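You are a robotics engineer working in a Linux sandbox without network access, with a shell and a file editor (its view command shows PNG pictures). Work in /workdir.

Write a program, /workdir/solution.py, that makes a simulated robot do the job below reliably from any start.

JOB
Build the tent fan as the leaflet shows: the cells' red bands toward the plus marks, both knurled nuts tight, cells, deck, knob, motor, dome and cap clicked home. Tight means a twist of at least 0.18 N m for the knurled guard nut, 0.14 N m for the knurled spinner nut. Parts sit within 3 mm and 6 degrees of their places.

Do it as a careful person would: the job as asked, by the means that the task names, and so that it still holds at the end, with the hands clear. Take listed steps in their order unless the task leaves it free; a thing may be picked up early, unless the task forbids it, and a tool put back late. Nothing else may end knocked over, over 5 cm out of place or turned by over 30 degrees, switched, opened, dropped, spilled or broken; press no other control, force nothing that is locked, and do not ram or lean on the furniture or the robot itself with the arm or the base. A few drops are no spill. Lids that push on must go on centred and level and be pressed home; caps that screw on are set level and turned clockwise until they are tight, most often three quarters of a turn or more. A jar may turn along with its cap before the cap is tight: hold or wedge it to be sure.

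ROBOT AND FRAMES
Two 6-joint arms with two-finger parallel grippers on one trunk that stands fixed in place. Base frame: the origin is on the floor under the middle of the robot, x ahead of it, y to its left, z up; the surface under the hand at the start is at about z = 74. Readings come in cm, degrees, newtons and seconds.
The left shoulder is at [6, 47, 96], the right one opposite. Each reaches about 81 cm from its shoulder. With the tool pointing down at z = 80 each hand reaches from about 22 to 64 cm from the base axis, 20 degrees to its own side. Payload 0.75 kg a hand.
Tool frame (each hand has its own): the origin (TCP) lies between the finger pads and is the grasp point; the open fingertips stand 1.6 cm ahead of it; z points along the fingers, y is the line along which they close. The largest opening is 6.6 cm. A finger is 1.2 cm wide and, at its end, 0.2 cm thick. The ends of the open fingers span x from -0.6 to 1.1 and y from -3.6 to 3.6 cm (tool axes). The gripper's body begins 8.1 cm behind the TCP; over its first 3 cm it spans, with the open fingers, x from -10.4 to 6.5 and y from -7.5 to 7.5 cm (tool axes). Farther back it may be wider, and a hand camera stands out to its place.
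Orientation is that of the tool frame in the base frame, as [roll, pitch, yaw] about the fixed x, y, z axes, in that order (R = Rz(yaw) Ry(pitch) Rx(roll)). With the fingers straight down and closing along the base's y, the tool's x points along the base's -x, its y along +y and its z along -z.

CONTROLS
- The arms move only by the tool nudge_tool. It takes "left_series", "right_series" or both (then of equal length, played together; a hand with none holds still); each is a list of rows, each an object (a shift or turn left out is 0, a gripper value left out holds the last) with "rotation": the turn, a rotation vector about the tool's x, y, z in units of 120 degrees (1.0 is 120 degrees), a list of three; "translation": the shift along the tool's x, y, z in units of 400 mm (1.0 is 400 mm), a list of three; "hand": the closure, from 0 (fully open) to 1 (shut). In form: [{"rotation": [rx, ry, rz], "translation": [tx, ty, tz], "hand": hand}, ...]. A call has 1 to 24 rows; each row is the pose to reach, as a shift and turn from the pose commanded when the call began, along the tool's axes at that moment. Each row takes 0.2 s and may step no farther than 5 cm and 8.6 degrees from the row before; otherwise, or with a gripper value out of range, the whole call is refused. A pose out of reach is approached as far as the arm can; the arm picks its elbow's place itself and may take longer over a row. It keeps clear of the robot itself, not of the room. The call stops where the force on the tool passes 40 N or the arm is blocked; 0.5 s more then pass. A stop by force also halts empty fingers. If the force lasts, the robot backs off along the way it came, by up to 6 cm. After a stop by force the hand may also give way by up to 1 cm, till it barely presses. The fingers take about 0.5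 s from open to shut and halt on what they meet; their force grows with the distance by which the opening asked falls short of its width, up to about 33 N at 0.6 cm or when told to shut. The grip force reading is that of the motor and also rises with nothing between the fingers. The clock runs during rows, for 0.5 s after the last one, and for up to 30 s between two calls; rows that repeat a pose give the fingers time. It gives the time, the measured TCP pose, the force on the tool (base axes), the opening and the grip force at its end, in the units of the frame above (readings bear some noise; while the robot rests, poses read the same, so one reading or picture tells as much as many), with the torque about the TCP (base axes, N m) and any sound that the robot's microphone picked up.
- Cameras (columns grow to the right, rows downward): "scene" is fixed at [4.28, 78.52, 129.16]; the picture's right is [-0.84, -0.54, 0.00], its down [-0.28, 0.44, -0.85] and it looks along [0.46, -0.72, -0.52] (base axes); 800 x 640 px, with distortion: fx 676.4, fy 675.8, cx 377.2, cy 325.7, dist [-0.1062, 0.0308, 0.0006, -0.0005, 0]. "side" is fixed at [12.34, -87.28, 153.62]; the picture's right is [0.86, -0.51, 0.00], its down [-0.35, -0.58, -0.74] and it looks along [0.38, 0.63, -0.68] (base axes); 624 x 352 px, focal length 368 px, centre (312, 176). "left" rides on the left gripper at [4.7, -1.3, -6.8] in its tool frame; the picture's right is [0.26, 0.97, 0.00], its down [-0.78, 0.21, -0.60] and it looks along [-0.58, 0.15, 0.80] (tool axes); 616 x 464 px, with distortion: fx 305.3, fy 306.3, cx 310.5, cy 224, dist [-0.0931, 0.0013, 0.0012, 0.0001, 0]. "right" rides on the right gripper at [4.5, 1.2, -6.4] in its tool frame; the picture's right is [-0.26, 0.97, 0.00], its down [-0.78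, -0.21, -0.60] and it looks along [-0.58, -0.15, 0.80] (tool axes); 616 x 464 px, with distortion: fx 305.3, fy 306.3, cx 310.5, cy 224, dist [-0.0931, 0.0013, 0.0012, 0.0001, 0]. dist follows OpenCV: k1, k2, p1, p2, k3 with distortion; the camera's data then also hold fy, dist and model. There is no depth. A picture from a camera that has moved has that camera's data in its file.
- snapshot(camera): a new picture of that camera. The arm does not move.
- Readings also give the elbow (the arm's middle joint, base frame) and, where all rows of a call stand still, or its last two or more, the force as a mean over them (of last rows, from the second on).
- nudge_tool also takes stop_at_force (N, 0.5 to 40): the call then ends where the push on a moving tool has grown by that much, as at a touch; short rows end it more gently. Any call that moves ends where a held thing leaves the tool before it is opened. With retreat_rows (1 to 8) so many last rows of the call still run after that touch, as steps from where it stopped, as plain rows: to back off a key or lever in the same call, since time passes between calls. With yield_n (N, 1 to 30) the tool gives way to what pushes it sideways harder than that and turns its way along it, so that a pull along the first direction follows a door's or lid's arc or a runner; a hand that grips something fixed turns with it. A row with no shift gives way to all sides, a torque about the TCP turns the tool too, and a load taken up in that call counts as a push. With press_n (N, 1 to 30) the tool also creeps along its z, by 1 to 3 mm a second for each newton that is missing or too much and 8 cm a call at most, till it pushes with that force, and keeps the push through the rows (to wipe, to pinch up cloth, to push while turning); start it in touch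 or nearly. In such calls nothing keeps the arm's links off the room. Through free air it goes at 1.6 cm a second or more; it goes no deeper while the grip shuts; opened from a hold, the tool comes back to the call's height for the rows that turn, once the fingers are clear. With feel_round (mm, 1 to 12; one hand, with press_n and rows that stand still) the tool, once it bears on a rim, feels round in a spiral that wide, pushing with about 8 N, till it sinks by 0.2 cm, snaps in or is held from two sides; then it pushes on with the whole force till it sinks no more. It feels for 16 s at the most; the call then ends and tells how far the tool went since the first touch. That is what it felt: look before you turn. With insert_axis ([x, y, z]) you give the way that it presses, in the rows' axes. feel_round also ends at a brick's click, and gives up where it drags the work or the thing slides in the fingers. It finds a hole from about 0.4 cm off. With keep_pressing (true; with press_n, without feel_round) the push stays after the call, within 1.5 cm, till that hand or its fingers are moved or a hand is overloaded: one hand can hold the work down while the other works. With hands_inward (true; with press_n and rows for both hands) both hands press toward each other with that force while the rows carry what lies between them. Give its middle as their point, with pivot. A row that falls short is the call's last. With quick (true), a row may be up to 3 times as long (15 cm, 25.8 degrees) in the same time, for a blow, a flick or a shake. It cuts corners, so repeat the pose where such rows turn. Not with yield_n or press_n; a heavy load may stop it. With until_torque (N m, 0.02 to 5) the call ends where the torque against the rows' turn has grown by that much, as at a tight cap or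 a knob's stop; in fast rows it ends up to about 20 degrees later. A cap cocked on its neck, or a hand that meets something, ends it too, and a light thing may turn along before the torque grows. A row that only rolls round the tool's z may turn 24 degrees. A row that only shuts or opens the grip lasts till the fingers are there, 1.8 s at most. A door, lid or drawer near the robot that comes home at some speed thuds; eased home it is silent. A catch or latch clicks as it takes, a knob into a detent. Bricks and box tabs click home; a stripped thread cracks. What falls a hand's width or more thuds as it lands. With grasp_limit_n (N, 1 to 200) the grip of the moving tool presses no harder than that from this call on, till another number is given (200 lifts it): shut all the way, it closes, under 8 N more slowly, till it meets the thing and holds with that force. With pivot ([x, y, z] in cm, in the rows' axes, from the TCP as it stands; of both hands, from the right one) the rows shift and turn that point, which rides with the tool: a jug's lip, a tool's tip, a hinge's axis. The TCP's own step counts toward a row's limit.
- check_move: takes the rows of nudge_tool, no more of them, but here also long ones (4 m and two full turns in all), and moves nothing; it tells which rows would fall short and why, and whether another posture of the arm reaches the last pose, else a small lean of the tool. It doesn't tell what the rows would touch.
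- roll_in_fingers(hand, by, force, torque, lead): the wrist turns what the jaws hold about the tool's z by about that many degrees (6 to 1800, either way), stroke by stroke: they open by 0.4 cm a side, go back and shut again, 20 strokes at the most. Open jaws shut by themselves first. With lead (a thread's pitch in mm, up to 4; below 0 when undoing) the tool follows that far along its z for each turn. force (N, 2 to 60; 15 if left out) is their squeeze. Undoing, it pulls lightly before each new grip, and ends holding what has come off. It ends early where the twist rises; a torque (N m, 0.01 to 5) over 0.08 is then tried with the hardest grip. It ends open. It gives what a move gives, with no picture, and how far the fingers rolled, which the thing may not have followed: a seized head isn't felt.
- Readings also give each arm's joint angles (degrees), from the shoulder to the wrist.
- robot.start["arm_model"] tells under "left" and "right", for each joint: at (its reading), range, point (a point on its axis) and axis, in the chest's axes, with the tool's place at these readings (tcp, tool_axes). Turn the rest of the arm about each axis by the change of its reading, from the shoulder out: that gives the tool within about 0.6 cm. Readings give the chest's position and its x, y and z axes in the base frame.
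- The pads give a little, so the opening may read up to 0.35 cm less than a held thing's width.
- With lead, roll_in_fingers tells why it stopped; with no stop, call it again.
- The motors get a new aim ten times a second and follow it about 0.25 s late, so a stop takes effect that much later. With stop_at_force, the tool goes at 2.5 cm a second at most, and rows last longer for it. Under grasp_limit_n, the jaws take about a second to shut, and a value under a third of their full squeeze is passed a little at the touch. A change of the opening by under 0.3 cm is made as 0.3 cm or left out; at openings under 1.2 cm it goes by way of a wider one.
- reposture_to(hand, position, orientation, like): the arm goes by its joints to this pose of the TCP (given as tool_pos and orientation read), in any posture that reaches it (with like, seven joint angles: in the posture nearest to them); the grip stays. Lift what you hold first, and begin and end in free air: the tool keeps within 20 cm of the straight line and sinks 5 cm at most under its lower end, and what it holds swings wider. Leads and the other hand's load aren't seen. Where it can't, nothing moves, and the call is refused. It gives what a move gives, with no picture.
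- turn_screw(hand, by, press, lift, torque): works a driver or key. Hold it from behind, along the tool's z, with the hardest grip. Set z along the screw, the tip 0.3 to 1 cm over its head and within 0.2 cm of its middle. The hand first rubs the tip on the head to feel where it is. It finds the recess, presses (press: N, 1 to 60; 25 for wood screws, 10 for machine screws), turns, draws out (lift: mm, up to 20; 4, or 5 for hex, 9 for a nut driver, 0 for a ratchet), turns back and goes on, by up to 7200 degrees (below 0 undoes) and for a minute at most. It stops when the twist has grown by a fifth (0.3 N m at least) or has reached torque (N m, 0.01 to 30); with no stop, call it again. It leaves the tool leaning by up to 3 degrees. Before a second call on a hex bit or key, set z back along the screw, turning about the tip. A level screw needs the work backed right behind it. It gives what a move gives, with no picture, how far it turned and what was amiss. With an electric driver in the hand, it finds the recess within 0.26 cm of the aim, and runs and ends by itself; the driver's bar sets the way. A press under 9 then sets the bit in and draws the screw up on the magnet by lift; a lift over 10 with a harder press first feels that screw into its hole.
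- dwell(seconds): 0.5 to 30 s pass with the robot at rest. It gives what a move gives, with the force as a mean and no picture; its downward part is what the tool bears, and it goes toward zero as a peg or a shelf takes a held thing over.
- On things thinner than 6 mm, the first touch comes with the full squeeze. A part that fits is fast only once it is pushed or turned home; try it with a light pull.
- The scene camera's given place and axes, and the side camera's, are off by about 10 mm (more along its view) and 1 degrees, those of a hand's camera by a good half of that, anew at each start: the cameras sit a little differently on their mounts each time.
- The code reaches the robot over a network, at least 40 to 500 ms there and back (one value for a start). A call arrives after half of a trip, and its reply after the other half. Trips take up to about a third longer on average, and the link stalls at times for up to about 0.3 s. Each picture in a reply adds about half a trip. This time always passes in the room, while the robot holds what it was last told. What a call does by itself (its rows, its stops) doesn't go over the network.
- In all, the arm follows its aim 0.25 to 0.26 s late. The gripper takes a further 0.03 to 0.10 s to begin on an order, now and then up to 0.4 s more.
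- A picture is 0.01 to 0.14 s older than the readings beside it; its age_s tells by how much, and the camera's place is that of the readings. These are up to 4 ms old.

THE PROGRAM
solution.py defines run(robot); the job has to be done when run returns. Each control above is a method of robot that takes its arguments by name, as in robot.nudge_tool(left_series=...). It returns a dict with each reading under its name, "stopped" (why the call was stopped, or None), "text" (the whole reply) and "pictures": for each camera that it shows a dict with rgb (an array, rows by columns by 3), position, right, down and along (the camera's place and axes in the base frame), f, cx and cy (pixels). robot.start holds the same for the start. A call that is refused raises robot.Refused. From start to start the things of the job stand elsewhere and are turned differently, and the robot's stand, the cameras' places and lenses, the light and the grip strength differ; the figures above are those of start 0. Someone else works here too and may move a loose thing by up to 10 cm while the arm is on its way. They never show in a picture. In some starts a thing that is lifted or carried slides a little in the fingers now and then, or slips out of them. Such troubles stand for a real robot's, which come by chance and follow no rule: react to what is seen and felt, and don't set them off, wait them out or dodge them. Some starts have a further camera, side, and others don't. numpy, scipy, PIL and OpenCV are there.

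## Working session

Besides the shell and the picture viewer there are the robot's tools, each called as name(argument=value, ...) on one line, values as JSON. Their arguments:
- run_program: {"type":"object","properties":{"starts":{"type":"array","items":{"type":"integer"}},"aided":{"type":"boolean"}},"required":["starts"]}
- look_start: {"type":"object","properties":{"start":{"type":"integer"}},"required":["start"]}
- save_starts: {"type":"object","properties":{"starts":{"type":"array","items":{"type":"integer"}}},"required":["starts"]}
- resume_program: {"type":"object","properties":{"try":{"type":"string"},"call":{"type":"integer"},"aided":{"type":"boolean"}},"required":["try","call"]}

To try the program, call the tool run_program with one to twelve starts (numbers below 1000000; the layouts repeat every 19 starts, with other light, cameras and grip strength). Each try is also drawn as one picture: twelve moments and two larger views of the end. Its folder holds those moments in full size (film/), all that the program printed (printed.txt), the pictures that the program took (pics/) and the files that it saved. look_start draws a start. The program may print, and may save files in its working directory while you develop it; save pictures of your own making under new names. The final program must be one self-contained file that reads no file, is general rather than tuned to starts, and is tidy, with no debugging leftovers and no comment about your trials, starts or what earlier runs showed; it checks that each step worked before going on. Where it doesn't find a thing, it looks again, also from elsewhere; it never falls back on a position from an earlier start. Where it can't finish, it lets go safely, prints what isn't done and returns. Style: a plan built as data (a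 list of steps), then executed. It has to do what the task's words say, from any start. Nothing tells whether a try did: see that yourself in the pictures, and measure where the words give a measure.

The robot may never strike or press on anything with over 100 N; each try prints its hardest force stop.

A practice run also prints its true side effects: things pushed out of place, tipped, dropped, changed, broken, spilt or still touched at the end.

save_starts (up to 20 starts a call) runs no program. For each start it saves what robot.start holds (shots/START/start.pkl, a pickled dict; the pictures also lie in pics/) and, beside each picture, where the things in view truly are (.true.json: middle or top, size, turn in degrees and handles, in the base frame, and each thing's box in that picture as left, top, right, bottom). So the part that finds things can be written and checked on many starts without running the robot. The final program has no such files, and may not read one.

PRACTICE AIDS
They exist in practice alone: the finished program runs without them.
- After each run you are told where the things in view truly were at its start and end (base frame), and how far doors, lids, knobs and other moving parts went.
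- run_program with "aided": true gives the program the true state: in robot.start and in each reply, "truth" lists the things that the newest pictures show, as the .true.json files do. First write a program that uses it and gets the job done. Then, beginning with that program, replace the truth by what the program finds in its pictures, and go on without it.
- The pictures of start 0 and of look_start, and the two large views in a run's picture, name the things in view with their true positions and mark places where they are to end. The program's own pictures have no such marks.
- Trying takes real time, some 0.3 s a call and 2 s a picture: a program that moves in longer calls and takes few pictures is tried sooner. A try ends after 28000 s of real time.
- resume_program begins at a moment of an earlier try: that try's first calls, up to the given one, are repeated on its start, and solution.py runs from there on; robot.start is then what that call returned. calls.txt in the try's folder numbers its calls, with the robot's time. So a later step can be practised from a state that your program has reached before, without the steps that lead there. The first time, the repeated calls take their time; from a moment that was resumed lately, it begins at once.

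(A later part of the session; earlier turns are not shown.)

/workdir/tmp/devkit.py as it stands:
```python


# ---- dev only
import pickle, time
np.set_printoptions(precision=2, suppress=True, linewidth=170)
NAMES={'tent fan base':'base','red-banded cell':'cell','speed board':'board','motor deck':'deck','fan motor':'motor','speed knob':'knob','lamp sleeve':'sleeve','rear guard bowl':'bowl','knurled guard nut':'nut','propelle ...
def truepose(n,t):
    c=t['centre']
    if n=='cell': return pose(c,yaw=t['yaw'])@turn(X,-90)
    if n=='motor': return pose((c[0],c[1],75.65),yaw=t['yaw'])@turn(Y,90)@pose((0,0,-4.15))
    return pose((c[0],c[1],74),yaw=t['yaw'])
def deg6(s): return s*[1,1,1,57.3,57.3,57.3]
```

```bash
cd /workdir && cat src/d_vision.py src/f_belief.py src/j_room.py
```

```text
# ---------------------------------------------------------------- pictures and edge fitting

OPPONENT = np.array([[1 / 3, 1 / 3, 1 / 3], [0.5, 0, -0.5], [-0.25, 0.5, -0.25]], np.float32)
TONES, LEEWAY = np.hsplit(np.array(list(COLOURS.values())), 2)
DARK_LIFT = 12.0


class Picture:
    """A picture with its lens, its colours taken relative to the table's."""

    def __init__(self, data, table_tone=None):
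        self.rgb = data["rgb"].astype(np.float32)
        self.size = np.array(self.rgb.shape[1::-1])
        self.focal = np.array([data["f"], data.get("fy", data["f"])], float)
        self.centre = np.array([data["cx"], data["cy"]], float)
        self.dist = np.array(data.get("dist", np.zeros(5)), float)
        u, _, vt = np.linalg.svd(np.array([data["right"], data["down"], data["along"]], float).T)
        self.told = pose(data["position"], u @ vt)
        tones = self.tones(self.rgb[::4, ::4].reshape(-1, 3), 0.0)
        bluish = tones[(tones[:, 1] < -0.1) & (tones[:, 1] > -0.45) & (tones[:, 2] > 0) & (tones[:, 0] > 4.2)]
        enough = len(bluish) > len(tones) / 12 or table_tone is None
        self.table_tone = np.median(bluish if len(bluish) else tones, axis=0) if enough else table_tone

    def tones(self, rgb, reference=None):
        return np.log(np.maximum(rgb, 0) + DARK_LIFT) @ OPPONENT.T - (self.table_tone if reference is None else reference)

    def project(self, points):
        x, y = (points[..., :2] / np.maximum(points[..., 2:], 0.1)).T
        k1, k2, p1, p2, _ = self.dist
        r2 = np.minimum(x * x + y * y, 3.0)
        gain = 1 + r2 * (k1 + k2 * r2)
        bent = np.stack([x * gain + 2 * p1 * x * y + p2 * (r2 + 2 * x * x),
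                         y * gain + 2 * p2 * x * y + p1 * (r2 + 2 * y * y)]).T
        return bent * self.focal + self.centre

    def rays(self, pixels):
        pixels = np.asarray(pixels, float).reshape(-1, 2)
        rays = np.column_stack([(pixels - self.centre) / self.focal, np.ones(len(pixels))])
        for _ in range(8):
            rays[:, :2] += (pixels - self.project(rays)) / self.focal * 1.1
        return rays

    def inside(self, pixels, margin=0):
        return ((pixels > margin) & (pixels < self.size - 1 - margin)).all(-1)

    def sample(self, pixels):
        return cv2.remap(self.rgb, pixels.astype(np.float32), None, cv2.INTER_CUBIC, borderMode=cv2.BORDER_REPLICATE)


def tone_misfit(tones, paint, shade=0.0):
    """Squared distance of colours from those of a paint."""
    return (((tones - TONES[paint] - np.multiply.outer(shade, X)) / LEEWAY[paint]) ** 2).sum(-1)


class Outline:
    """Points on the edges of one body that show in a picture, each with the edges found near it."""

    def __init__(self, picture, bodies, index, up, reach, spacing=3.0):
        self.picture, (shape, frame) = picture, bodies[index]
        shown, (a, b, one, other) = shape.facing(frame), shape.edges.T
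        edges = np.flatnonzero((shown[one] != shown[other]) | (shown[one] & shape.sharp))
        ends = carry(frame, shape.points)
        edges = edges[np.minimum(ends[a[edges], 2], ends[b[edges], 2]) > 1.0]
        flat = picture.project(ends)
        lengths = np.minimum(norm(flat[a[edges]] - flat[b[edges]], axis=1), 600) + 1e-9
        marks = np.arange(spacing / 2, lengths.sum(), max(spacing, lengths.sum() / 900))
        which = np.searchsorted(np.cumsum(lengths), marks)
        share = ((np.cumsum(lengths)[which] - marks) / lengths[which])[:, None]
        start, end = shape.points[a[edges[which]]], shape.points[b[edges[which]]]
        points = start + share * (end - start)
        seen = carry(frame, points)
        pixels = picture.project(seen)
        along = picture.project(carry(frame, points + 0.01 * (end - start))) - pixels
        across = along[:, ::-1] * (1, -1) / np.maximum(norm(along, axis=1, keepdims=True), 1e-9)
        beside = pixels[:, None] + np.array([-2.4, -0.5, 0.5, 2.4])[:, None] * across[:, None]
        depth, paint, normal, owner = (v.reshape(len(pixels), 4, *v.shape[1:])
                                       for v in cast(picture.rays(beside), bodies))
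        shade = np.where(owner < 0, 0.0, 0.3 * (normal @ up - 1))
        tone = TONES[paint] + shade[..., None] * X
        own = (owner[:, 1:3] == index) & (np.abs(depth[:, 1:3] - seen[:, 2:]) < 0.35)
        change = norm(np.diff(tone, axis=1), axis=2)
        foot = (shown[one] != shown[other])[edges[which]] & (np.abs(depth[:, 1] - depth[:, 2]) < 0.3)
        clean = np.where(paint[:, 1] != paint[:, 2], (paint[:, 0] == paint[:, 1]) & (paint[:, 2] == paint[:, 3]),
                         (change[:, 0] < 0.08) & (change[:, 1] > 0.17) & (change[:, 2] < 0.08) & ~foot)
        keep = (picture.inside(pixels, 5) & own.any(1) & clean & (depth.min(1) > seen[:, 2] - 0.8)
                & (depth[:, 1:3].min(1) > seen[:, 2] - 0.35))
        self.points, self.pixels, self.across = points[keep], pixels[keep], across[keep]
        self.paint, self.shade, self.own = paint[keep, 1:3], shade[keep, 1:3], own[keep]
        self.count, self.clearness = len(self.points), np.where(self.paint[:, 0] == self.paint[:, 1], 0.25, 1.0)
        self.offsets, self.worth, self.brighter = np.zeros((3, self.count, 5))
        if self.count and reach:
            self.search(reach)

    def search(self, reach):
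        picture, rows = self.picture, np.arange(self.count)[:, None]
        steps = np.arange(-2 * int(reach + 4), 2 * int(reach + 4) + 1) / 2
        lines = self.pixels[:, None] + steps[:, None] * self.across[:, None]
        along = (self.across[:, ::-1] * (1, -1))[:, None]
        profile = sum(picture.sample(lines + k * along) for k in (-1.1, 0, 1.1)) / 3
        slope = np.gradient(cv2.GaussianBlur(profile, (7, 1), 1.1), 0.5, axis=1)
        strength = norm(slope, axis=2)
        mid, before, after = strength[:, 5:-5], strength[:, 4:-6], strength[:, 6:-4]
        left = picture.tones((profile[:, :-10] + profile[:, 1:-9]) / 2)
        right = picture.tones((profile[:, 10:] + profile[:, 9:-1]) / 2)
        worst = np.where(self.own, 9.0, 4.5)
        misfit = sum(np.minimum(tone_misfit(tones, self.paint[:, [k]], self.shade[:, [k]]), worst[:, [k]])
                     for k, tones in enumerate((left, right)))
        expected = TONES[self.paint[:, 1]] - TONES[self.paint[:, 0]] + np.diff(self.shade) * X
        weights = np.where((self.paint[:, :1] == self.paint[:, 1:]), 1.0, (0.4, 1.6, 1.6))
        expected, found = (expected * weights)[:, None], (right - left) * weights[:, None]
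        agreement = (expected * found).sum(2) / (norm(expected, axis=2) * norm(found, axis=2) + 1e-6)
        agreement[(self.paint == PAINT["steel"]).any(1) & (self.paint != PAINT["black"]).all(1)] = 0.7
        contrast = mid / (profile[:, 5:-5].mean(2) + 40.0)
        worth = (np.exp(-misfit / 5) * np.clip(agreement + 0.1, 0, 1) * contrast ** 2 / (contrast ** 2 + 0.06 ** 2)
                 * ((mid >= before) & (mid > after)))
        best = np.argsort(-worth, axis=1)[:, :5]
        # Each edge is placed along the colour direction that shading and shadows disturb least.
        sides = [profile[rows, best + k] for k in (0, 10)]
        spread = 36.0 * np.eye(3) + sum(0.03 * side[..., None] * side[..., None, :] for side in sides)
        direction = np.linalg.solve(spread, (sides[1] - sides[0])[..., None])
        near = (slope[rows[..., None], best[..., None] + np.arange(1, 10)] @ direction)[..., 0]
        peak = np.argmax(near[..., 1:-1], axis=2)[..., None]
        before, mid, after = (np.take_along_axis(near, peak + k, 2)[..., 0] for k in range(3))
        finer = np.clip(0.25 * (before - after) / np.minimum(before - 2 * mid + after, -1e-9), -0.25, 0.25)
        self.offsets = steps[best + 2 + peak[..., 0]] + finer
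        self.worth, self.brighter = worth[rows, best], np.tanh(3 * (right - left)[rows, best, 0])

    def moved(self, frame):
        """How far each point lies across its edge from where it was sampled."""
        return ((self.picture.project(carry(frame, self.points)) - self.pixels) * self.across).sum(1)

    def pull(self, frame, blur, bloom=0.0):
        """Misfit, weight and brighter side of each point, the edges weighted by their nearness."""
        off = self.offsets + bloom * self.brighter - self.moved(frame)[:, None]
        weight = self.worth * np.exp(-0.5 * (off / blur) ** 2)
        total = weight.sum(1) + 1e-12
        return (weight * off).sum(1) / total, total / (total + 0.06), (weight * self.brighter).sum(1) / total

    def slopes(self, frame):
        """Derivatives of moved() by a step of the body in its own axes."""
        seen = carry(frame, self.points)
        flat = self.picture.project(seen)
        by_shift = np.stack([((self.picture.project(seen + 1e-3 * axis) - flat) * self.across).sum(1) / 1e-3
                             for axis in frame[:3, :3].T], 1)
        return np.hstack([by_shift, np.cross(self.points, by_shift)])



# ---------------------------------------------------------------- what is known, and how well

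TABLE = 74.0


def spread_of(shift, degrees):
    """Covariance of a step; each argument is one deviation or three."""
    return np.diag(np.concatenate([np.ones(3) * shift, np.ones(3) * np.radians(degrees)]) ** 2)


class Body:
    """Something with an uncertain pose in its parent's frame."""

    def __init__(self, local, parent=None, shape=None):
        self.local, self.parent, self.shape, self.slot = local, parent, shape, None

    def world(self):
        return self.local if self.parent is None else self.parent.world() @ self.local

    def own_slopes(self):
        return np.eye(6)

    def correct(self, step):
        self.local = self.local @ step_pose(step)


class Belief:
    """A Kalman filter over the arms' errors, the cameras' mounts and the parts' poses."""

    def __init__(self):
        self.bodies, self.spread = [], np.zeros((0, 0))

    def add(self, body, spread):
        body.slot = slice(len(self.spread), len(self.spread) + len(spread))
        self.bodies.append(body)
        self.spread = np.pad(self.spread, (0, len(spread)))
        self.spread[body.slot, body.slot] = spread
        return body

    def slopes(self, body):
        """The step of a body, in its own axes, for a change of the state."""
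        out, below = np.zeros((6, len(self.spread))), np.eye(4)
        while body is not None:
            if body.slot:
                out[:, body.slot] = adjoint(inv(below)) @ body.own_slopes()
            body, below = body.parent, body.local @ below
        return out

    def relative(self, body, other):
        """A body's pose in another's frame, and its slopes."""
        frame = body.world() if other is None else inv(other.world()) @ body.world()
        return frame, self.slopes(body) - adjoint(inv(frame)) @ self.slopes(other)

    def fuse(self, slopes, noise, stiffness, pull):
        """Takes in a measurement of a step, given as the curvature and slope of its misfit."""
        link = self.spread @ slopes.T
        gain = link @ inv(np.eye(len(pull)) + stiffness @ (slopes @ link + noise))
        self.spread -= gain @ stiffness @ link.T
        self.spread = (self.spread + self.spread.T) / 2
        change = gain @ pull
        for body in self.bodies:
            body.correct(change[body.slot])

    def attach(self, body, parent):
        """From now on the body moves with this parent."""
        local, slopes = self.relative(body, parent)
        mapping = np.eye(len(self.spread))
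        mapping[body.slot] = slopes
        self.spread, body.local, body.parent = mapping @ self.spread @ mapping.T, local, parent

    @staticmethod
    def in_own_axes(body, spread):
        turning = adjoint(pose(axes=body.world()[:3, :3].T))
        return turning @ spread @ turning.T

    def loosen(self, body, spread):
        """The body may have moved by so much, along the world's axes."""
        self.spread[body.slot, body.slot] += self.in_own_axes(body, spread)

    def reset(self, body, local, parent, spread):
        body.local, body.parent = local, parent
        self.spread[body.slot], self.spread[:, body.slot] = 0, 0
        self.loosen(body, spread)


class Arm(Body):
    """The tool where it truly is: the readings with offsets of the joints and the stand, and some slack."""

    SLACK = spread_of(0.05, 0.13)

    def __init__(self, belief, side):
        super().__init__(np.eye(4))
        self.belief, self.side, self.q, self.errors = belief, side, np.zeros(6), np.zeros(18)
        belief.add(self, block_diag(np.diag([0.8, 0.6, 0.5, 2.3, 1.5, 3.0]) ** 2, spread_of(0.3, 0.35), self.SLACK))
        self.camera = belief.add(Body(np.eye(4), self), spread_of((0.5, 0.5, 1.0), 0.6))
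        self.fingers = Body(np.eye(4), self)

    def stand(self):
        top = shoulder(self.side)
        return pose(top) @ step_pose(self.errors[6:12]) @ pose(-top)

    def tool_at(self, q):
        return self.stand() @ forward(self.side, q + self.errors[:6]) @ step_pose(self.errors[12:])

    def joints_for(self, tool):
        """The readings at which the tool truly has this pose."""
        return inverse(self.side, inv(step_pose(self.errors[12:]) @ inv(tool) @ self.stand())) - self.errors[:6]

    def own_slopes(self):
        by_stand = adjoint(inv(self.local) @ pose(shoulder(self.side)))
        return np.hstack([jacobian(self.side, self.q + self.errors[:6]), by_stand, np.eye(6)])

    def correct(self, step):
        self.errors += step
        self.local = self.tool_at(self.q)

    def moved_to(self, told):
        """Takes a new reading; the farther the tool went, the less its old slack tells."""
        distance, degrees = gap(forward(self.side, self.q), told)
        kept, slack = math.exp(-distance / 20 - degrees / 60), slice(self.slot.stop - 6, self.slot.stop)
        self.belief.spread[slack] *= kept
        self.belief.spread[:, slack] *= kept
        self.belief.spread[slack, slack] += (1 - kept ** 2) * self.SLACK
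        self.errors[12:] *= kept
        self.q = inverse(self.side, told)
        self.local = self.tool_at(self.q)


Fit = namedtuple("Fit", "frame share count stiffness pull")
MODEL_NOISE = spread_of(0.012, 0.08)


def fit_edges(picture, others, shape, start, spread, up):
    """Moves a shape from a pose in the camera's frame, known within this spread, onto the picture's edges."""
    frame, prior, blur = start, inv(spread), None
    outline = Outline(picture, [(shape, frame), *others], 0, up, 0, spacing=8.0)
    if outline.count >= 3:
        slopes = outline.slopes(frame)
        blur = np.clip(np.sqrt(((slopes @ spread) * slopes).sum(1).mean()), 1.5, 16)
    while blur:
        outline = Outline(picture, [(shape, frame), *others], 0, up, 2.5 * blur + 1, spacing=3.0 + blur / 3)
        if outline.count < 6:
            break
        for _ in range(3):
            for _ in range(3):
                misfit, weight, _ = outline.pull(frame, blur)
                slopes, weight = outline.slopes(frame), weight / (blur ** 2 * (1 + outline.count / 100))
                stiffness, pull = slopes.T @ (slopes * weight[:, None]), slopes.T @ (weight * misfit)
                gone = pose_step(inv(start) @ frame)
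                frame = frame @ step_pose(np.linalg.solve(stiffness + prior, pull - prior @ gone))
            if blur <= 0.8:
                share = np.average(outline.pull(frame, 0.6)[1], weights=outline.clearness)
                return Fit(frame, share, outline.count, stiffness, pull + stiffness @ gone)
            blur = max(0.7 * blur, 0.8)
    return Fit(start, 0.0, 0, None, None)


# ---------------------------------------------------------------- room for the hand

FINGER = dict(z=(-8.1, -5.0, -3.7, 1.55), front=(2.0, 2.8, 1.95, 0.9), back=(-3.2, -2.35, -2.0, -0.25),
              inner=(1.0, 0.85, 0.55, 0.0), outer=(3.2, 2.6, 2.45, 0.2))
HAND_BOXES = np.array([[(-7.5, -7.5, -22.0), (6.0, 7.5, -8.1)], [(-10.4, -3.5, -16.0), (0.0, 3.5, -9.8)],
                       [(2.5, -3.8, -11.0), (6.6, 3.8, -5.8)]])
HAND_CORNERS = np.array([(x, y, z) for box in HAND_BOXES for x in box[:, 0] for y in box[:, 1] for z in box[:, 2]])


def box_distance(points, low, high):
    beyond = np.maximum(low - points, points - high)
    return norm(np.maximum(beyond, 0), axis=1) + np.minimum(beyond.max(1), 0)


def finger_distance(points, width):
    x, side, z = points[:, 0], np.abs(points[:, 1]) - width / 2, points[:, 2]
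    front, back, inner, outer = (np.interp(z, FINGER["z"], FINGER[key]) for key in ("front", "back", "inner", "outer"))
    return np.maximum.reduce([x - front, back - x, 0.9 * (side - outer), inner - side, z - TIPS[2]])


def hand_room(tool, width, points):
    """The least distance of the hand from these points and of its body from the table; the body's counts less."""
    local = carry(inv(tool), points)
    local = local[(np.abs(local + 8 * Z) < 18).all(1)]
    body = min([box_distance(local, *box).min(initial=9) for box in HAND_BOXES]
               + [carry(tool, HAND_CORNERS)[:, 2].min() - TABLE])
    return min(finger_distance(local, width).min(initial=9), body - 0.5)


def part_room(shape, frame, points):
    """The least distance of a part's bounding box, or cylinder if it is round, from these points."""
    local, low, high = carry(inv(frame), points), shape.points.min(0), shape.points.max(0)
    across = norm(shape.points[:, :2], axis=1).max()
    round_distance = np.maximum(norm(local[:, :2], axis=1) - across, np.maximum(low[2] - local[:, 2], local[:, 2] - high[2]))
    return np.maximum(box_distance(local, low, high), round_distance).min(initial=9)


def raised(hand, tool, height):
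    """Joint angles for the tool so much higher, drawn in toward the shoulder as far as need be."""
    tool = shifted(tool, Z * height)
    inward = unit((shoulder(hand.side) - tool[:3, 3]) * (1, 1, 0))
    for distance in np.arange(0, 25, 0.5):
        q = hand.joints_for(shifted(tool, inward * distance))
        if q[2] > JOINT_RANGE[2, 0] + 8:
            break
    return q


def travel(hand, goal, points, margin=1.5):
    """Goes to these joint angles, rising on the way no higher than is needed to pass over everything."""
    load = hand.load

    def room(q):
        tool = hand.tool_at(q)
        least = min(hand_room(tool, hand.width, points), carry(tool, TIPS)[2] - TABLE)
        if load:
            frame = tool @ load.local
            least = min(least, part_room(load.shape, frame, points), carry(frame, load.shape.points)[:, 2].min() - TABLE)
        return least

    needed, best = min(margin, room(hand.q) - 0.05, room(goal) - 0.05), None
    for height in (0, 2, 4, 7, 10, 14, 18, 23):
        level = min(hand.local[2, 3], hand.tool_at(goal)[2, 3]) + height
        stops = [raised(hand, tool, level - tool[2, 3]) for tool in (hand.local, hand.tool_at(goal))
                 if tool[2, 3] < level - 0.5] + [goal]
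        path = [q for a, b in zip([hand.q] + stops, stops) for q in between(hand.side, a, b, 2.5)]
        if all(reachable(q, -3) for q in stops):
            level_part = [q for q in path if hand.tool_at(q)[2, 3] > level - 1.0]
            short = max(needed - min(map(room, path)), (margin if height else 0) - min(map(room, level_part), default=0))
            if best is None or short < best[0] - 0.1:
                best = short, stops
            if short <= 0:
                break
    if best is None or best[0] > margin:
        raise Trouble(f"the {hand.side} arm finds no free way")
    hand.follow(best[1], 3.0 if load else 4.5)
```

```bash
cd /workdir && cat src/c_parts.py src/h_search.py && cat build.py tmp/devrun.py tmp/ov.py tmp/ed.py
```

```text
# ---------------------------------------------------------------- the parts
# Each part's frame has its origin in the middle of its underside, z up as it sits in the fan.

CELL_BAYS = (-4.2, -1.4, 1.4, 4.2)
PEGS = ((-2.0, -4.3), (2.4, -4.3))


def base_shape():
    rim = [(6.345 + 0.155 * math.cos(a), 2.845 + 0.155 * math.sin(a)) for a in np.radians(range(0, 181, 45))]
    shape = Shape().square([(6.5, 0.45), *rim, (6.19, 0.5)], "green", corner=0.25)
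    for ys, mark in (((5.33, 6.08), "red"), ((-2.07, -1.58), "black")):
        shape.box((-5.55, 5.55), ys, (0.5, 1.8), "green")
        for x in CELL_BAYS:
            shape.box((x - 0.645, x + 0.645), ys, (1.8, 1.81), mark)
    for x in (0.0, 4.6):
        shape.box((x - 0.15, x + 0.15), (-5.4, -3.2), (0.5, 1.15), "green")
    for peg in PEGS:
        shape.lathe([(0.335, 0.5), (0.335, 1.15)], "green", at=peg, sides=12)
    return shape


def cell_shape():
    profile = [(0.75, -3.25), (0.9, -3.1), (0.9, 1.65), (0.9, 2.65), (0.9, 3.1), (0.75, 3.25)]
    return Shape().lathe(profile, ["blue", "blue", "red", "blue", "blue"], sides=24)


def board_shape():
    shape = Shape().box((-4, 4), (-1.3, 1.3), (0, 0.16), "board")
    shape.box((-1.8, -0.25), (-0.67, 0.67), (0.16, 1.03), "black")
    shape.box((2.42, 3.58), (-0.58, 0.58), (0.16, 0.82), "steel")
    return shape.lathe([(0.28, 0.82), (0.28, 3.2)], "steel", at=(3, 0), sides=12)


def deck_shape():
    shape = Shape().square([(6.07, 0), (6.07, 0.5), (6.5, 0.5), (6.5, 0.8)], "black")
    shape.lathe([(2.4, 0.8), (2.4, 1.8)], "black")
    shape.lathe([(0.55, 0.8), (0.55, 0.81)], "hole", at=(4.2, -4.3), sides=16)
    return shape.box((-1.356, 1.356), (-1.356, 1.356), (1.8, 1.81), "finger")


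def motor_shape():
    profile = [(1.63, 1), (1.63, 3), (1.1, 3), (1.1, 4.4), (0.8, 4.7), (0.6, 4.7), (0.6, 4.95), (0.3, 4.95),
               (0.3, 8.1), (0.17, 8.3)]
    shape = Shape().square([(1.29, 0), (1.29, 1)], "black")
    return shape.lathe(profile, ["steel"] * 2 + ["black"] * 3 + ["steel"] * 4, sides=24)


def ring(outer, inner, low, high, paint, shape=None, sides=32, bevel=0.0):
    bore = [(inner + bevel, high), (inner, high - bevel), (inner, low + bevel), (inner + bevel, low)]
    profile = [(outer, low), (outer, high)] + (bore if bevel else bore[1:3])
    return (shape or Shape()).lathe(profile, paint, closed=True, sides=sides)


def bowl_shape():
    shape = ring(3.13, 1.17, 0, 0.26, "cream", ring(7.55, 7.24, 1.17, 3.8, "cream", sides=64))
    return shape.spokes([(3.1, 0.12), (6.43, 0.37), (7.27, 1.17)], 0.15, "cream")


def propeller_shape():
    shape = ring(1.51, 0.33, 0, 2.44, "orange")
    stations = ((1.5, -24, 24), (3.05, -21, 31), (4.83, -15.7, 35.4), (6.02, -8.6, 35.2), (6.71, 3.8, 26.6))
    for yaw in range(0, 360, 72):
        shape.loft([np.array([carry(turn(Z, yaw + side), (r, 0, z))
                              for side, z in ((low, 0.33), (high, 1.33), (high, 1.36), (low, 0.36))])
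                    for r, low, high in stations], "orange")
    return shape


def dome_shape():
    profile = [(7.9, 0), (7.9, 0.97), (7.2, 0.97), (7.2, 0.6), (7.6, 0.6), (7.6, 0)]
    shape = Shape().lathe(profile, "green", closed=True, sides=64)
    shape.lathe([(2.4, 3.0), (2.4, 4.2), (1.58, 4.2), (1.58, 3.5)], "green")
    return shape.spokes([(2.4, 3.12), (6.38, 2.54), (7.42, 0.97)], 0.133, "green")


SHAPES = {name: shape.done() for name, shape in dict(
    base=base_shape(), deck=deck_shape(), bowl=bowl_shape(), dome=dome_shape(), propeller=propeller_shape(),
    cell=cell_shape(), board=board_shape(), motor=motor_shape(),
    sleeve=ring(2.92, 2.39, 0, 2.87, "white", bevel=0.1),
    cap=Shape().lathe([(1.5, 0), (1.5, 0.65), (2.1, 0.65), (2.1, 1.24), (0.8, 1.4)], "cream"),
    nut=ring(2.09, 1.12, 0, 1.17, "black", bevel=0.05),
    spinner=Shape().lathe([(1.295, 0), (1.295, 1.17), (0.8, 1.5), (0.3, 1.6)], "grey"),
    knob=Shape().lathe([(1.1, 0), (1.1, 1.27), (0.95, 1.4)], "orange")).items()}


def finger_shape(width):
    """The two fingers in the tool's frame; only their straight front halves are tracked."""
    front = [[(1.91, 0.62, -3.7), (1.9, 2.49, -3.7), (-2.0, 2.39, -3.7), (-2.01, 0.52, -3.7)],
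             [(0.872, 0, 1.536), (0.842, 0.19, 1.566), (-0.137, 0.19, 1.527), (-0.137, 0, 1.527)]]
    back = [[(ahead, inner, z), (ahead, outer, z), (behind, outer, z), (behind, inner - 0.13, z)]
            for ahead, behind, inner, outer, z in (
                (1.8, -3.2, 1.0, 3.2, -8), (1.85, -2.6, 0.92, 2.9, -5.95), (2.5, -2.5, 0.9, 2.8, -5.55),
                (2.8, -2.35, 0.85, 2.6, -5.0), (2.55, -2.15, 0.78, 2.4, -4.45), (2.0, -1.9, 0.68, 2.2, -3.7))]
    shape = Shape()
    for sign in (1, -1):
        for loops in (front, back):
            shape.loft([((np.array(loop) + Y * width / 2) * (1, sign, 1))[::sign] for loop in loops],
                       "finger", tracked=loops is front)
    return shape.done()


# ---------------------------------------------------------------- searching a picture for parts

GRID = 0.3
HIDDEN = 9.0


def pattern_of(bodies):
    """Sample points of what shows of these bodies from above, by paint; the table rings them."""
    reach = max(norm(carry(frame, shape.points)[:, :2], axis=1).max() for shape, frame in bodies) + 1.0
    axis = np.arange(-reach, reach, 0.15)
    ground = np.stack([*np.meshgrid(axis, axis), np.zeros((len(axis),) * 2)], 2).reshape(-1, 3)
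    eye = pose(200 * Z, DOWN)
    rays = carry(inv(eye), ground) / 200
    depth, paint, _, owner = cast(rays, [(shape, inv(eye) @ frame) for shape, frame in bodies])
    points = carry(eye, rays * np.minimum(depth, 200)[:, None])
    away = 0.15 * cv2.distanceTransform((owner < 0).reshape(len(axis), -1).astype(np.uint8), cv2.DIST_L2, 3).ravel()
    points[owner < 0, 2], paint[paint == PAINT["finger"]] = points[:, 2].max(), PAINT["black"]
    groups = {index: points[(paint == index) & ((owner >= 0) | (np.abs(away - 0.7) < 0.2))] for index in set(paint)}
    return {index: np.random.default_rng(0).permutation(group)[:int(min(2 * len(group) ** 0.5, 40))]
            for index, group in groups.items() if len(group) > 12}


def likeness(tones, paint, rivals=()):
    """The chance that colours are those of this paint and none of its rivals'."""
    odds = {index: np.exp(-0.5 * tone_misfit(tones, index)) / LEEWAY[index].prod() ** 0.5 for index in {paint, *rivals}}
    return np.where(tones[..., 0] < HIDDEN, odds[paint] / (sum(odds.values()) + 1.5), 0.3).astype(np.float32)


class Ground:
    """A picture laid out over the table, without what some bodies hide."""

    def __init__(self, picture, camera, hiding):
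        self.picture, self.back, self.layers = picture, inv(camera), {}
        reach = 1.3 * (camera[2, 3] - TABLE)
        self.cells = np.stack(np.meshgrid(*(np.arange(at - reach, at + reach, GRID) for at in camera[:2, 3])), 2)
        coarse = np.mgrid[2:picture.size[1]:4, 2:picture.size[0]:4][::-1].transpose(1, 2, 0)
        hidden = (cast(picture.rays(coarse), hiding)[3] >= 0).reshape(coarse.shape[:2]).astype(np.uint8)
        self.tones = picture.tones(cv2.GaussianBlur(picture.rgb, (0, 0), 0.7)).astype(np.float32)
        self.tones[cv2.resize(cv2.dilate(hidden, np.ones((3, 3))), picture.size) > 0] = HIDDEN

    def tones_at(self, points):
        seen = carry(self.back, points)
        pixels = np.where(seen[..., 2:] > 0.55 * norm(seen, axis=-1, keepdims=True), self.picture.project(seen), -9)
        return cv2.remap(self.tones, pixels.astype(np.float32), None, cv2.INTER_NEAREST, borderValue=(HIDDEN,) * 3)

    def layer(self, height):
        if height not in self.layers:
            self.layers[height] = self.tones_at(np.insert(self.cells, 2, TABLE + height, 2))
        return self.layers[height]

    def in_the_open(self, pattern, frame):
        """Whether nearly all of a pattern is in sight there, and mostly with the table round it."""
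        table = PAINT["table"]
        ring = carry(frame, [pattern[table], pattern[table] * (1, 1, 0)])
        inner = carry(frame, [np.concatenate([points for paint, points in pattern.items() if paint != table])])
        return ((self.tones_at(inner)[..., 0] < HIDDEN).mean() > 0.8
                and likeness(self.tones_at(ring), table, pattern).max(0).mean() > 0.5)

    def candidates(self, pattern, yaws, count):
        """The likeliest poses of a pattern on the table, each with its score."""
        pad, maps, (rows, columns) = int(12 / GRID), {}, self.cells.shape[:2]
        heights = {paint: np.round(points[:, 2] * 2) / 2 for paint, points in pattern.items()}
        for paint in pattern:
            for height in set(heights[paint]):
                levels = (height, 0.0) if paint == PAINT["table"] else (height,)
                chance = np.max([likeness(self.layer(level), paint, pattern) for level in levels], 0)
                maps[paint, height] = np.pad(cv2.dilate(chance, np.ones((2, 2))), pad)
        scores, total = np.ones((len(yaws), rows, columns), np.float32), sum(map(len, pattern.values()))
        for score, yaw in zip(scores, yaws):
            for paint, points in pattern.items():
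                cells = np.round(carry(turn(Z, yaw), points)[:, :2] / GRID + 0.5).astype(int) + pad
                hits = sum(maps[paint, height][y:y + rows, x:x + columns] for (x, y), height in zip(cells, heights[paint]))
                score *= (hits / len(points) + 0.02) ** (len(points) / total)
        found = []
        for _ in range(count):
            yaw, row, column = np.unravel_index(scores.argmax(), scores.shape)
            found.append((pose((*self.cells[row, column], TABLE), yaw=yaws[yaw]), scores[yaw, row, column]))
            alike = np.abs(wrap(yaws - yaws[yaw])) < 50
            scores[alike, max(row - 7, 0):row + 8, max(column - 7, 0):column + 8] = 0
        return [(frame, score) for frame, score in found if self.in_the_open(pattern, frame)]


class Table:
    """Where things can be put down, and the leaflet or wall that leans back behind that."""

    CELLS = np.stack([*np.meshgrid(np.arange(110.0), np.arange(-90.0, 90)), np.full((180, 110), TABLE)], 2)

    def __init__(self, grounds):
        tones = np.array([ground.tones_at(self.CELLS) for ground in grounds])
        blue = (likeness(tones, PAINT["table"], [PAINT["grey"], PAINT["black"]]) > 0.6).any(0)
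        white = (likeness(tones, PAINT["white"], [PAINT["table"]]) > 0.6).any(0) & ~blue
        blue, white = (cv2.morphologyEx(mask.astype(np.uint8), cv2.MORPH_OPEN, np.ones((size, size)))
                       for mask, size in ((blue, 3), (white, 2)))
        _, patches, sizes, _ = cv2.connectedComponentsWithStats(blue)
        top = np.isin(patches, 1 + np.flatnonzero(sizes[1:, cv2.CC_STAT_AREA] > 150)).astype(np.uint8)
        top = cv2.fillConvexPoly(top, cv2.convexHull(cv2.findNonZero(top)), 1)
        white[:, :60] = 0
        white &= cv2.erode(cv2.dilate(top, np.ones((1, 9))), np.ones((7, 1)))
        feet = np.array([self.CELLS[row, white[row].argmax()] for row in np.flatnonzero(white.any(1))]).reshape(-1, 3)
        self.wall = np.concatenate([feet + (0.55 * height, 0, height) for height in range(24)])
        top[np.maximum.accumulate(cv2.dilate(white, np.ones((5, 3))), axis=1) > 0] = 0
        self.inset = cv2.distanceTransform(top, cv2.DIST_L2, 5)

    def room(self, place):
        """How far a place is from the top's edge and the leaflet."""
        return self.inset[round(place[1]) + 90, round(place[0])] - 1
# usage: build.py dev [state.bin] [stop index] | build.py final
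import sys,base64
sys.path[:0]=['/workdir','/workdir/tmp']
from dev import *
s=source()
if sys.argv[1]!='final':
    s+=open('tmp/devkit.py').read()+open('tmp/devkit2.py').read().split('def checkpoint')[0]+'STATE=None; N0=0; STOP=None\n'
    for a in sys.argv[2:]:
        if a.endswith('.bin'): s+=f"STATE={base64.b64encode(open(a,'rb').read())!r}; N0={int(os.path.basename(a).split('_')[1])}\n"
        else: s+=f'STOP={int(a)}\n'
    s+=open('tmp/devrun.py').read()
    if sys.argv[1]!='dev': s+=open(sys.argv[1]).read()
open('solution.py','w').write(s)


# ---- dev wrapper: logging, overlays, checkpoints
import traceback, builtins
ROBOT=None; TROUBLES=[]; T0=time.time()
def log(*a):
    with open('log.txt','a') as f: builtins.print(f'{ROBOT.n:4d}',*a,file=f)
def small_overlay(v,n):
    pic=v.picture; im=cv2.resize((255*(pic.rgb[:,:,::-1]/255)**0.7).astype(np.uint8),None,fx=2,fy=2,interpolation=cv2.INTER_CUBIC); back=inv(v.hand.camera.world())
    for b in [v.hand.fingers]+[p for p in v.parts if p.known]:
        fr=back@b.world(); s=b.shape; sh=s.facing(fr); a,c,one,other=s.edges.T; e=(sh[one]!=sh[other])|(sh[one]&s.sharp); P=carry(fr,s.points)
        if P[:,2].min()<1 or angle(P.mean(0),Z)>65: continue
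        px=((pic.project(P)+0.5)*32-8).astype(int); f=v.fits.get(b); col=(255,200,0) if f is None else (0,255,0) if f.share>GOOD_FIT else (0,0,255)
        for i,j in zip(a[e],c[e]):
            m=1+int(norm(px[i]-px[j])/16/14)
            for q in pic.project(P[i]+np.arange(m)[:,None]/m*(P[j]-P[i])): cv2.circle(im,tuple(((q+0.5)*32-8).astype(int)),14,col,-1,cv2.LINE_AA,4)
    cv2.putText(im,str(n),(5,25),0,0.9,(0,255,255),2); cv2.imwrite(f'ov_{n:04d}.jpg',im,[cv2.IMWRITE_JPEG_QUALITY,80])
def truth_errors(v):
    out=[]
    for t in (ROBOT.last.get('truth') or []):
        k=NAMES.get(t['name']); c=[p for p in v.parts if p.kind==k and p.known and p in v.fits]
        if not c: continue
        d=min((p.middle()-t['centre'] for p in c),key=norm)
        if norm(d)>1.3 and (k!='cell' or norm(d)<3): out.append(f'{k}!{norm(d):.1f}')
    return ' '.join(out)
_look=Bench.look
def look(s,hand,kinds=()):
    v=_look(s,hand,kinds); small_overlay(v,ROBOT.n)
    log('   see',hand.side[0],' '.join(f"{getattr(b,'kind','fin')[:4]}{'*' if b is hand.load else ''}:{f.share:.2f}/{f.count}" for b,f in v.fits.items() if b is hand.load or b is hand.fingers or b.seat or b.kind in('base',*kinds) or f.count>10 and f.share<0.6),truth_errors(v)); return v
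Bench.look=look
def traced(name,tell,owner=None):
    f=getattr(owner,name) if owner else globals()[name]
    def g(*a,**k):
        r=f(*a,**k); log(' ',name,tell(r,*a,**k)); return r
    setattr(owner,name,g) if owner else globals().__setitem__(name,g)
def before(name,tell):
    f=globals()[name]
    def g(*a,**k): log(name,tell(*a,**k)); return f(*a,**k)
    globals()[name]=g
before('pick',lambda b,h,p,t:f'{p.kind} {h.side} at {p.middle()} tilt {angle(t[:3,2],-Z):.0f} q {h.joints_for(t).round()}')
before('put',lambda b,h,f:f'{h.load.kind} at {f[:3,3]} w {h.width}')
before('locate',lambda b,p:p.kind)
before('recover',lambda b:'')
traced('choose_site',lambda r,b:f'{b.builder.side} {b.site}')
traced('survey',lambda r,b:'; '.join(f'{p.kind} {p.middle()[:2].round(1)}' for p in b.parts))
def state(r,s,*a): return f'{r} off {s.offset()} tilt {angle((inv(s.bench.base.world())@s.part.world())[:3,2],s.frame[:3,2]):.1f} F {s.hand.force} w {s.hand.width} {s.bench.sounds}'
for n_ in ('hover','line_up','sink','press'): traced(n_,state,Fitting)
traced('push',lambda r,h,t,f=0:f'{f} z {h.local[2,3]:.2f} lag {h.local[2,3]-t[2,3]:.2f} F {h.force} {r or ""}',Hand)
traced('roll',lambda r,h,d,*a,**k:f'{d} q6 {h.q[5]:.0f} T {h.twist} F {h.force} w {h.width} {r or ""}',Hand)
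traced('shut',lambda r,h,f:f'{f} w {h.width}',Hand)
traced('come_over',lambda r,b,z,roll,pt:f'{carry(inv(b.base.world())@b.builder.local,pt)-z*Z} q6 {b.builder.q[5]:.0f}')
_settle=settle
def settle(b,p): log('  settle',p.kind,(p.local-home_of(b,p))[:3,3],'tilt %.1f'%angle(p.local[:3,2],home_of(b,p)[:3,2])); _settle(b,p)
_attempt=attempt
def attempt(bench,name,action):
    def act():
        try: action()
        except Trouble as t:
            log('TROUBLE',name,t); TROUBLES.append(name)
            if len(TROUBLES)>9: print('too many troubles'); raise SystemExit
            raise
        except Exception: log('BUG',traceback.format_exc()); print('BUG',traceback.format_exc()[-300:]); raise SystemExit
    return _attempt(bench,name,act)
_carry_out=carry_out
def carry_out(bench,step):
    i=next(k for k,s in enumerate(PLAN) if s is step); open(f'state_{ROBOT.n:04d}_{i}.bin','wb').write(dumps((bench,i))); log('=====',i,step.name,'%.0f s'%(time.time()-T0))
    return _carry_out(bench,step)
def run(robot):
    global ROBOT
    ROBOT=robot=Counted(robot,N0); bench,i=loads(base64.b64decode(STATE),robot) if STATE else (Bench(robot),0)
    try: execute(bench,PLAN[i:STOP])
    except SystemExit: pass
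    log('real %.0f s'%(time.time()-T0))
# usage: ov.py run:start n1 n2 ... [run:start n ...] [-c x0 y0 x1 y1] [-w width] [-n cols]
import sys,glob,cv2,numpy as np
a=sys.argv[1:]; box=None; W=600; C=3
if '-c' in a: i=a.index('-c'); box=list(map(int,a[i+1:i+5])); a=a[:i]+a[i+5:]
if '-w' in a: i=a.index('-w'); W=int(a[i+1]); a=a[:i]+a[i+2:]
if '-n' in a: i=a.index('-n'); C=int(a[i+1]); a=a[:i]+a[i+2:]
ims=[]
for n in a:
    if ':' in n: r,s=n.split(':'); d=f'/workdir/runs/{int(r):03d}_start{s}'; continue
    im=cv2.imread(f'{d}/ov_{int(n):04d}.jpg')
    if box: im=im[box[1]:box[3],box[0]:box[2]].copy(); cv2.putText(im,n,(5,25),0,0.9,(0,255,255),2)
    ims.append(cv2.resize(im,(W,W*im.shape[0]//im.shape[1]),interpolation=cv2.INTER_AREA))
C=min(C,len(ims)); ims+=[0*ims[0]]*(-len(ims)%C)
cv2.imwrite('/workdir/tmp/m.png',np.vstack([np.hstack(ims[i:i+C]) for i in range(0,len(ims),C)]))
def sub(p,*pairs):
    p='/workdir/'+p; s=open(p).read()
    for a,b in zip(pairs[::2],pairs[1::2]):
        assert a in s,(p,a); s=s.replace(a,b)
    open(p,'w').write(s)
```

```bash
cd /workdir && ls runs | tail -20; ls runs/038_start0 | head -50; tail -40 runs/038_start0/log.txt; cat tmp/plan.py
```

```text
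026_start12
027_start12
028_start12
029_start12
030_start12
031_start12
032_start12
033_start12
034_start12
035_start12
036_start12
037_start12
037_start3
038_start0
038_start12
038_start14
038_start3
038_start6
038_start9
039_start14
calls.txt
film
film.png
log.txt
ov_0003.jpg
ov_0005.jpg
ov_0007.jpg
ov_0009.jpg
ov_0012.jpg
ov_0014.jpg
ov_0016.jpg
ov_0018.jpg
ov_0021.jpg
ov_0023.jpg
ov_0026.jpg
ov_0030.jpg
ov_0036.jpg
ov_0040.jpg
ov_0042.jpg
ov_0044.jpg
ov_0049.jpg
ov_0052.jpg
ov_0061.jpg
ov_0063.jpg
ov_0066.jpg
ov_0068.jpg
ov_0070.jpg
ov_0075.jpg
ov_0077.jpg
ov_0081.jpg
ov_0091.jpg
ov_0093.jpg
ov_0096.jpg
ov_0098.jpg
ov_0100.jpg
ov_0105.jpg
ov_0107.jpg
ov_0111.jpg
ov_0121.jpg
ov_0123.jpg
ov_0126.jpg
ov_0128.jpg
ov_0130.jpg
ov_0135.jpg
ov_0137.jpg
ov_0141.jpg
ov_0151.jpg
ov_0153.jpg
ov_0156.jpg
ov_0158.jpg
 141    see l fin:0.77/276 cell*:0.77/188 
 144   push 0 z 75.85 lag 0.24 F 8.2 
 145   push 0 z 75.85 lag -0.00 F 2.8 
 148 locate base
 151    see l fin:0.81/296 base:0.87/448 
 151 locate cell
 153    see l fin:0.89/300 base:0.00/0 cell:0.87/69 cell:0.90/42 cell:0.88/30 cell:0.90/76 
 153 pick cell left at [40.1  21.99 74.91] tilt 0 q [ 36.  34. 102.  -1.  43.   0.]
 156    see l fin:0.85/320 
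 158    see l fin:0.84/321 
 160    see l fin:0.83/324 
 163   shut 25 w 1.74
 165    see l fin:0.76/277 cell*:0.81/192 
 167    see l fin:0.50/280 cell*:0.60/201 base:0.40/65 
 167 TROUBLE fit cell 1 the base is not where it was
 167 recover 
 169 put cell at [40.  22.  74.9] w 1.74
 171    see l fin:0.78/278 cell*:0.81/197 
 174   push 0 z 76.00 lag 0.24 F 5.2 
 175   push 0 z 76.00 lag -0.00 F 3.2 
 178 locate base
 181    see l fin:0.81/297 base:0.87/450 
 181 locate cell
 183    see l fin:0.90/299 base:0.00/0 cell:0.90/69 cell:0.90/47 cell:0.90/24 cell:0.90/77 
 183 pick cell left at [39.98 21.89 74.91] tilt 0 q [ 36.  34. 102.  -1.  43.   1.]
 186    see l fin:0.85/322 
 188    see l fin:0.83/322 
 190    see l fin:0.83/323 
 193   shut 25 w 1.74
 195    see l fin:0.76/282 cell*:0.82/191 
 197    see l fin:0.51/282 cell*:0.60/204 base:0.33/56 
 197 TROUBLE fit cell 1 the base is not where it was
 197 recover 
 199 put cell at [40.  22.  74.9] w 1.74
 201    see l fin:0.77/278 cell*:0.81/202 
 204   push 0 z 76.02 lag 0.22 F 5.8 
 205   push 0 z 76.03 lag 0.01 F 1.1 
 208 locate base
 211    see l fin:0.81/295 base:0.88/448 
 212 real 271 s
# offline planner test: teleports parts instead of moving
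from dev import *
from lay import things
import traceback
use(globals()); exec(open('tmp/devkit.py').read())
class Fake:
    def __init__(s,n): s.start=pickle.load(open(f'shots/{n}/start.pkl','rb'))
class FakeTable(Table):
    def __init__(s,T):
        x0=min(t['centre'][0]-min(t['size'][:2])/2 for t in T if t['name'] in NAMES)-2
        L=[t for t in T if t['name'] not in NAMES]
        top=np.zeros((180,110),np.uint8); top[90-68:90+68,int(x0):78]=1
        ly=L[0]['centre'][1] if L else 0; lx=(L[0]['centre'][0]-6) if L else 70
        feet=np.array([(lx,y,74) for y in np.arange(ly-20,ly+20)]); top[90+int(ly)-22:90+int(ly)+22,int(lx)-1:]=0
        s.wall=np.concatenate([feet+(0.55*h,0,h) for h in range(24)]); s.inset=cv2.distanceTransform(top,cv2.DIST_L2,5)
LOG=[]
def locate(bench,part): pass
def pick(bench,hand,part,tool):
    hand.load=part; part.local=inv(tool)@part.world(); hand.local=tool; part.parent=hand; LOG.append(f"{part.kind}{hand.side[0].upper()}{reach_to(hand,part.middle()):.0f}/{angle(tool[:3,2],-Z):.0f}")
def put(bench,hand,frame):
    p=hand.load; t=frame@inv(p.local); hand.load=None; p.rest_on_table(bench.belief,frame,NUDGED); LOG[-1]+=f">({frame[0,3]:.0f},{frame[1,3]:.0f})/{angle(t[:3,2],-Z):.0f}"+('^' if p.kind=='motor' and not lying(frame) else '')
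def fit_part(bench,seat):
    fetch(bench,min(bench.loose(seat.kind),key=lambda part:norm(part.middle()-bench.site)),seat)
    f=Fitting(bench,seat); p=f.part; LOG[-1]+='*'
    r=min(hand_room(f.tool(h),GRIPS[p.kind].width+seat.room,bench.points()) for h in (0,1,3))
    if r<0.0 and p.kind not in('cell','board'): LOG[-1]+=f'room{r:.1f}'
    p.local,p.parent,p.seat=f.frame,bench.base,seat; bench.builder.load=None
def one(s):
    LOG.clear(); t0=time.time(); B=Bench(Fake(s)); T=things(s); B.table=FakeTable(T)
    for t in T:
        if t['name'] in NAMES:
            k=NAMES[t['name']]; p=next(p for p in B.parts if p.kind==k and not p.known); p.rest_on_table(B.belief,truepose(k,t),NUDGED)
    try:
        choose_site(B); place_base(B)
        for st in PLAN:
            if st.name.startswith('fit'): fit_part(B,*st.arguments)
    except Exception as e: LOG.append('FAIL '+(str(e) if isinstance(e,Trouble) else traceback.format_exc()))
    print(s,'%.0fs'%(time.time()-t0),B.builder.side,B.site[:2],sum('>' in l for l in LOG),'moves:',' '.join(l for l in LOG if '*' not in l or 'room' in l),flush=True)
if __name__=='__main__':
    from multiprocessing import Pool
    Pool(2).map(one,[int(a) for a in sys.argv[1:]] or range(19),1)
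```

```bash
cd /workdir && ls runs/038_start0/pics | head -8; ls runs/038_start0/pics | wc -l; cat tmp/devkit2.py | head -80; cat src/b_mesh.py | head -40; ./py tmp/ov.py 38:0 165 167 38:14 $(ls runs/038_start14 | grep ov_ | sed -n '19,20p' | sed 's/ov_//;s/.jpg//') -w 600 -n 2
```

```text
000_left.json
000_left.png
000_right.json
000_right.png
000_scene.json
000_scene.png
000_side.json
000_side.png
126
import io, base64, zlib
class Counted:
    def __init__(s,robot,n=0): s.robot=robot; s.start=robot.start; s.Refused=robot.Refused; s.n=n; s.truth=None
    def __getattr__(s,name):
        f=getattr(s.robot,name)
        def g(**k):
            s.n+=1; r=f(**k)
            if r.get('truth'): s.truth=r['truth']
            s.last=r
            for l in r['text'].split('\n'):
                if l.startswith(('heard','stopped')): log('     ##',name,l[:130])
            return r
        return g
class _P(pickle.Pickler):
    def persistent_id(s,o):
        if isinstance(o,Counted): return 'robot'
        if isinstance(o,type) and globals().get(o.__name__) is o: return 'class '+o.__name__
        if isinstance(o,Shape):
            for k,v in SHAPES.items():
                if v is o: return 'shape '+k
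def dumps(o):
    f=io.BytesIO(); _P(f,4).dump(o); return zlib.compress(f.getvalue())
def loads(b,robot):
    class U(pickle.Unpickler):
        def persistent_load(s,p):
            k=p.split(); return robot if k[0]=='robot' else globals()[k[1]] if k[0]=='class' else SHAPES[k[1]]
    return U(io.BytesIO(zlib.decompress(b))).load()
def checkpoint(robot,o,tag):
    open(f'state_{robot.n:04d}_{tag}.bin','wb').write(dumps(o)); print('== checkpoint',robot.n,tag)
def overlay(v,n):
    pic=v.picture; im=cv2.resize((255*(pic.rgb[:,:,::-1]/255)**0.7).astype(np.uint8),None,fx=2,fy=2,interpolation=cv2.INTER_CUBIC); cam=v.hand.camera.world()
    for b,f in v.fits.items():
        fr=inv(cam)@b.world(); o=Outline(pic,[(b.shape,fr),*v.others(b)],0,cam[2,:3],3,spacing=4)
        if not o.count: continue
        for p,w in zip(o.pixels,o.pull(fr,1.0)[1]):
            cv2.circle(im,tuple(((p+0.5)*32-8).astype(int)),16,(0,255,0) if w>0.5 else (0,0,255),-1,cv2.LINE_AA,4)
    cv2.putText(im,str(n),(5,25),0,0.9,(0,255,255),2); cv2.imwrite(f'ov_{n:04d}.jpg',im,[cv2.IMWRITE_JPEG_QUALITY,88])
_overlay=overlay
def overlay(v,n):
    _overlay(v,n); back=inv(v.hand.camera.world()); pic=dict(v.picture.__dict__); pic['rgb']=cv2.imencode('.png',pic['rgb'].astype(np.uint8))[1]
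    pickle.dump(dict(pic=pic,cam=v.hand.camera.world(),width=v.hand.width,tool=back@v.hand.local,parts=[(p.kind,back@p.world(),v.fits[p].share if p in v.fits else None) for p in v.parts if p.known]),open(f'view_{n:04d}.pkl','wb'))

# ---------------------------------------------------------------- meshes

# Each paint's brightness, red against blue and green against both (logarithms, relative to the
# table's), then how far each of the three may stray.
COLOURS = {
    "table": (0.0, 0.0, 0.0, 0.45, 0.1, 0.07), "green": (-0.42, 0.25, 0.125, 0.45, 0.09, 0.075),
    "black": (-0.5, 0.21, -0.02, 0.65, 0.09, 0.06), "finger": (-0.95, 0.2, -0.01, 0.8, 0.1, 0.07),
    "cream": (0.53, 0.31, 0.0, 0.35, 0.085, 0.06), "white": (0.58, 0.22, -0.01, 0.4, 0.08, 0.06),
    "orange": (0.0, 0.9, 0.02, 0.45, 0.3, 0.12), "blue": (-0.2, -0.62, 0.15, 0.45, 0.3, 0.14),
    "red": (-0.25, 0.72, -0.25, 0.45, 0.27, 0.17), "grey": (0.24, 0.19, -0.02, 0.45, 0.08, 0.06),
    "board": (-0.27, 0.12, 0.2, 0.4, 0.11, 0.11), "steel": (0.1, 0.13, -0.01, 0.9, 0.15, 0.06),
    "hole": (-0.8, 0.05, 0.0, 0.8, 0.15, 0.08),
}
PAINT = {name: index for index, name in enumerate(COLOURS)}


class Shape:
    """A mesh of flat quadrangles with the edges by which it is tracked."""

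    def __init__(self):
        self.points, self.faces, self.paints, self.edges = [], [], [], []

    def solid(self, points, faces, paints, tracked=True):
        first, first_face, open_edges = len(self.points), len(self.faces), {}
        self.points += [tuple(p) for p in points]
        for index, face in enumerate(faces):
            face = [first + corner for corner in face]
            self.faces.append(face + face[-1:] * (4 - len(face)))
            self.paints.append(PAINT[paints if isinstance(paints, str) else paints[index]])
            for a, b in zip(face, face[1:] + face[:1]) if tracked else ():
                if (b, a) in open_edges:
                    self.edges.append((a, b, first_face + index, open_edges.pop((b, a))))
                else:
                    open_edges[a, b] = first_face + index
        return self

    def loft(self, loops, paints, tracked=True, closed=False):
        """Joins anticlockwise loops that run up the outside; the ends are capped or joined."""
        size, count = len(loops[0]), len(loops)
```

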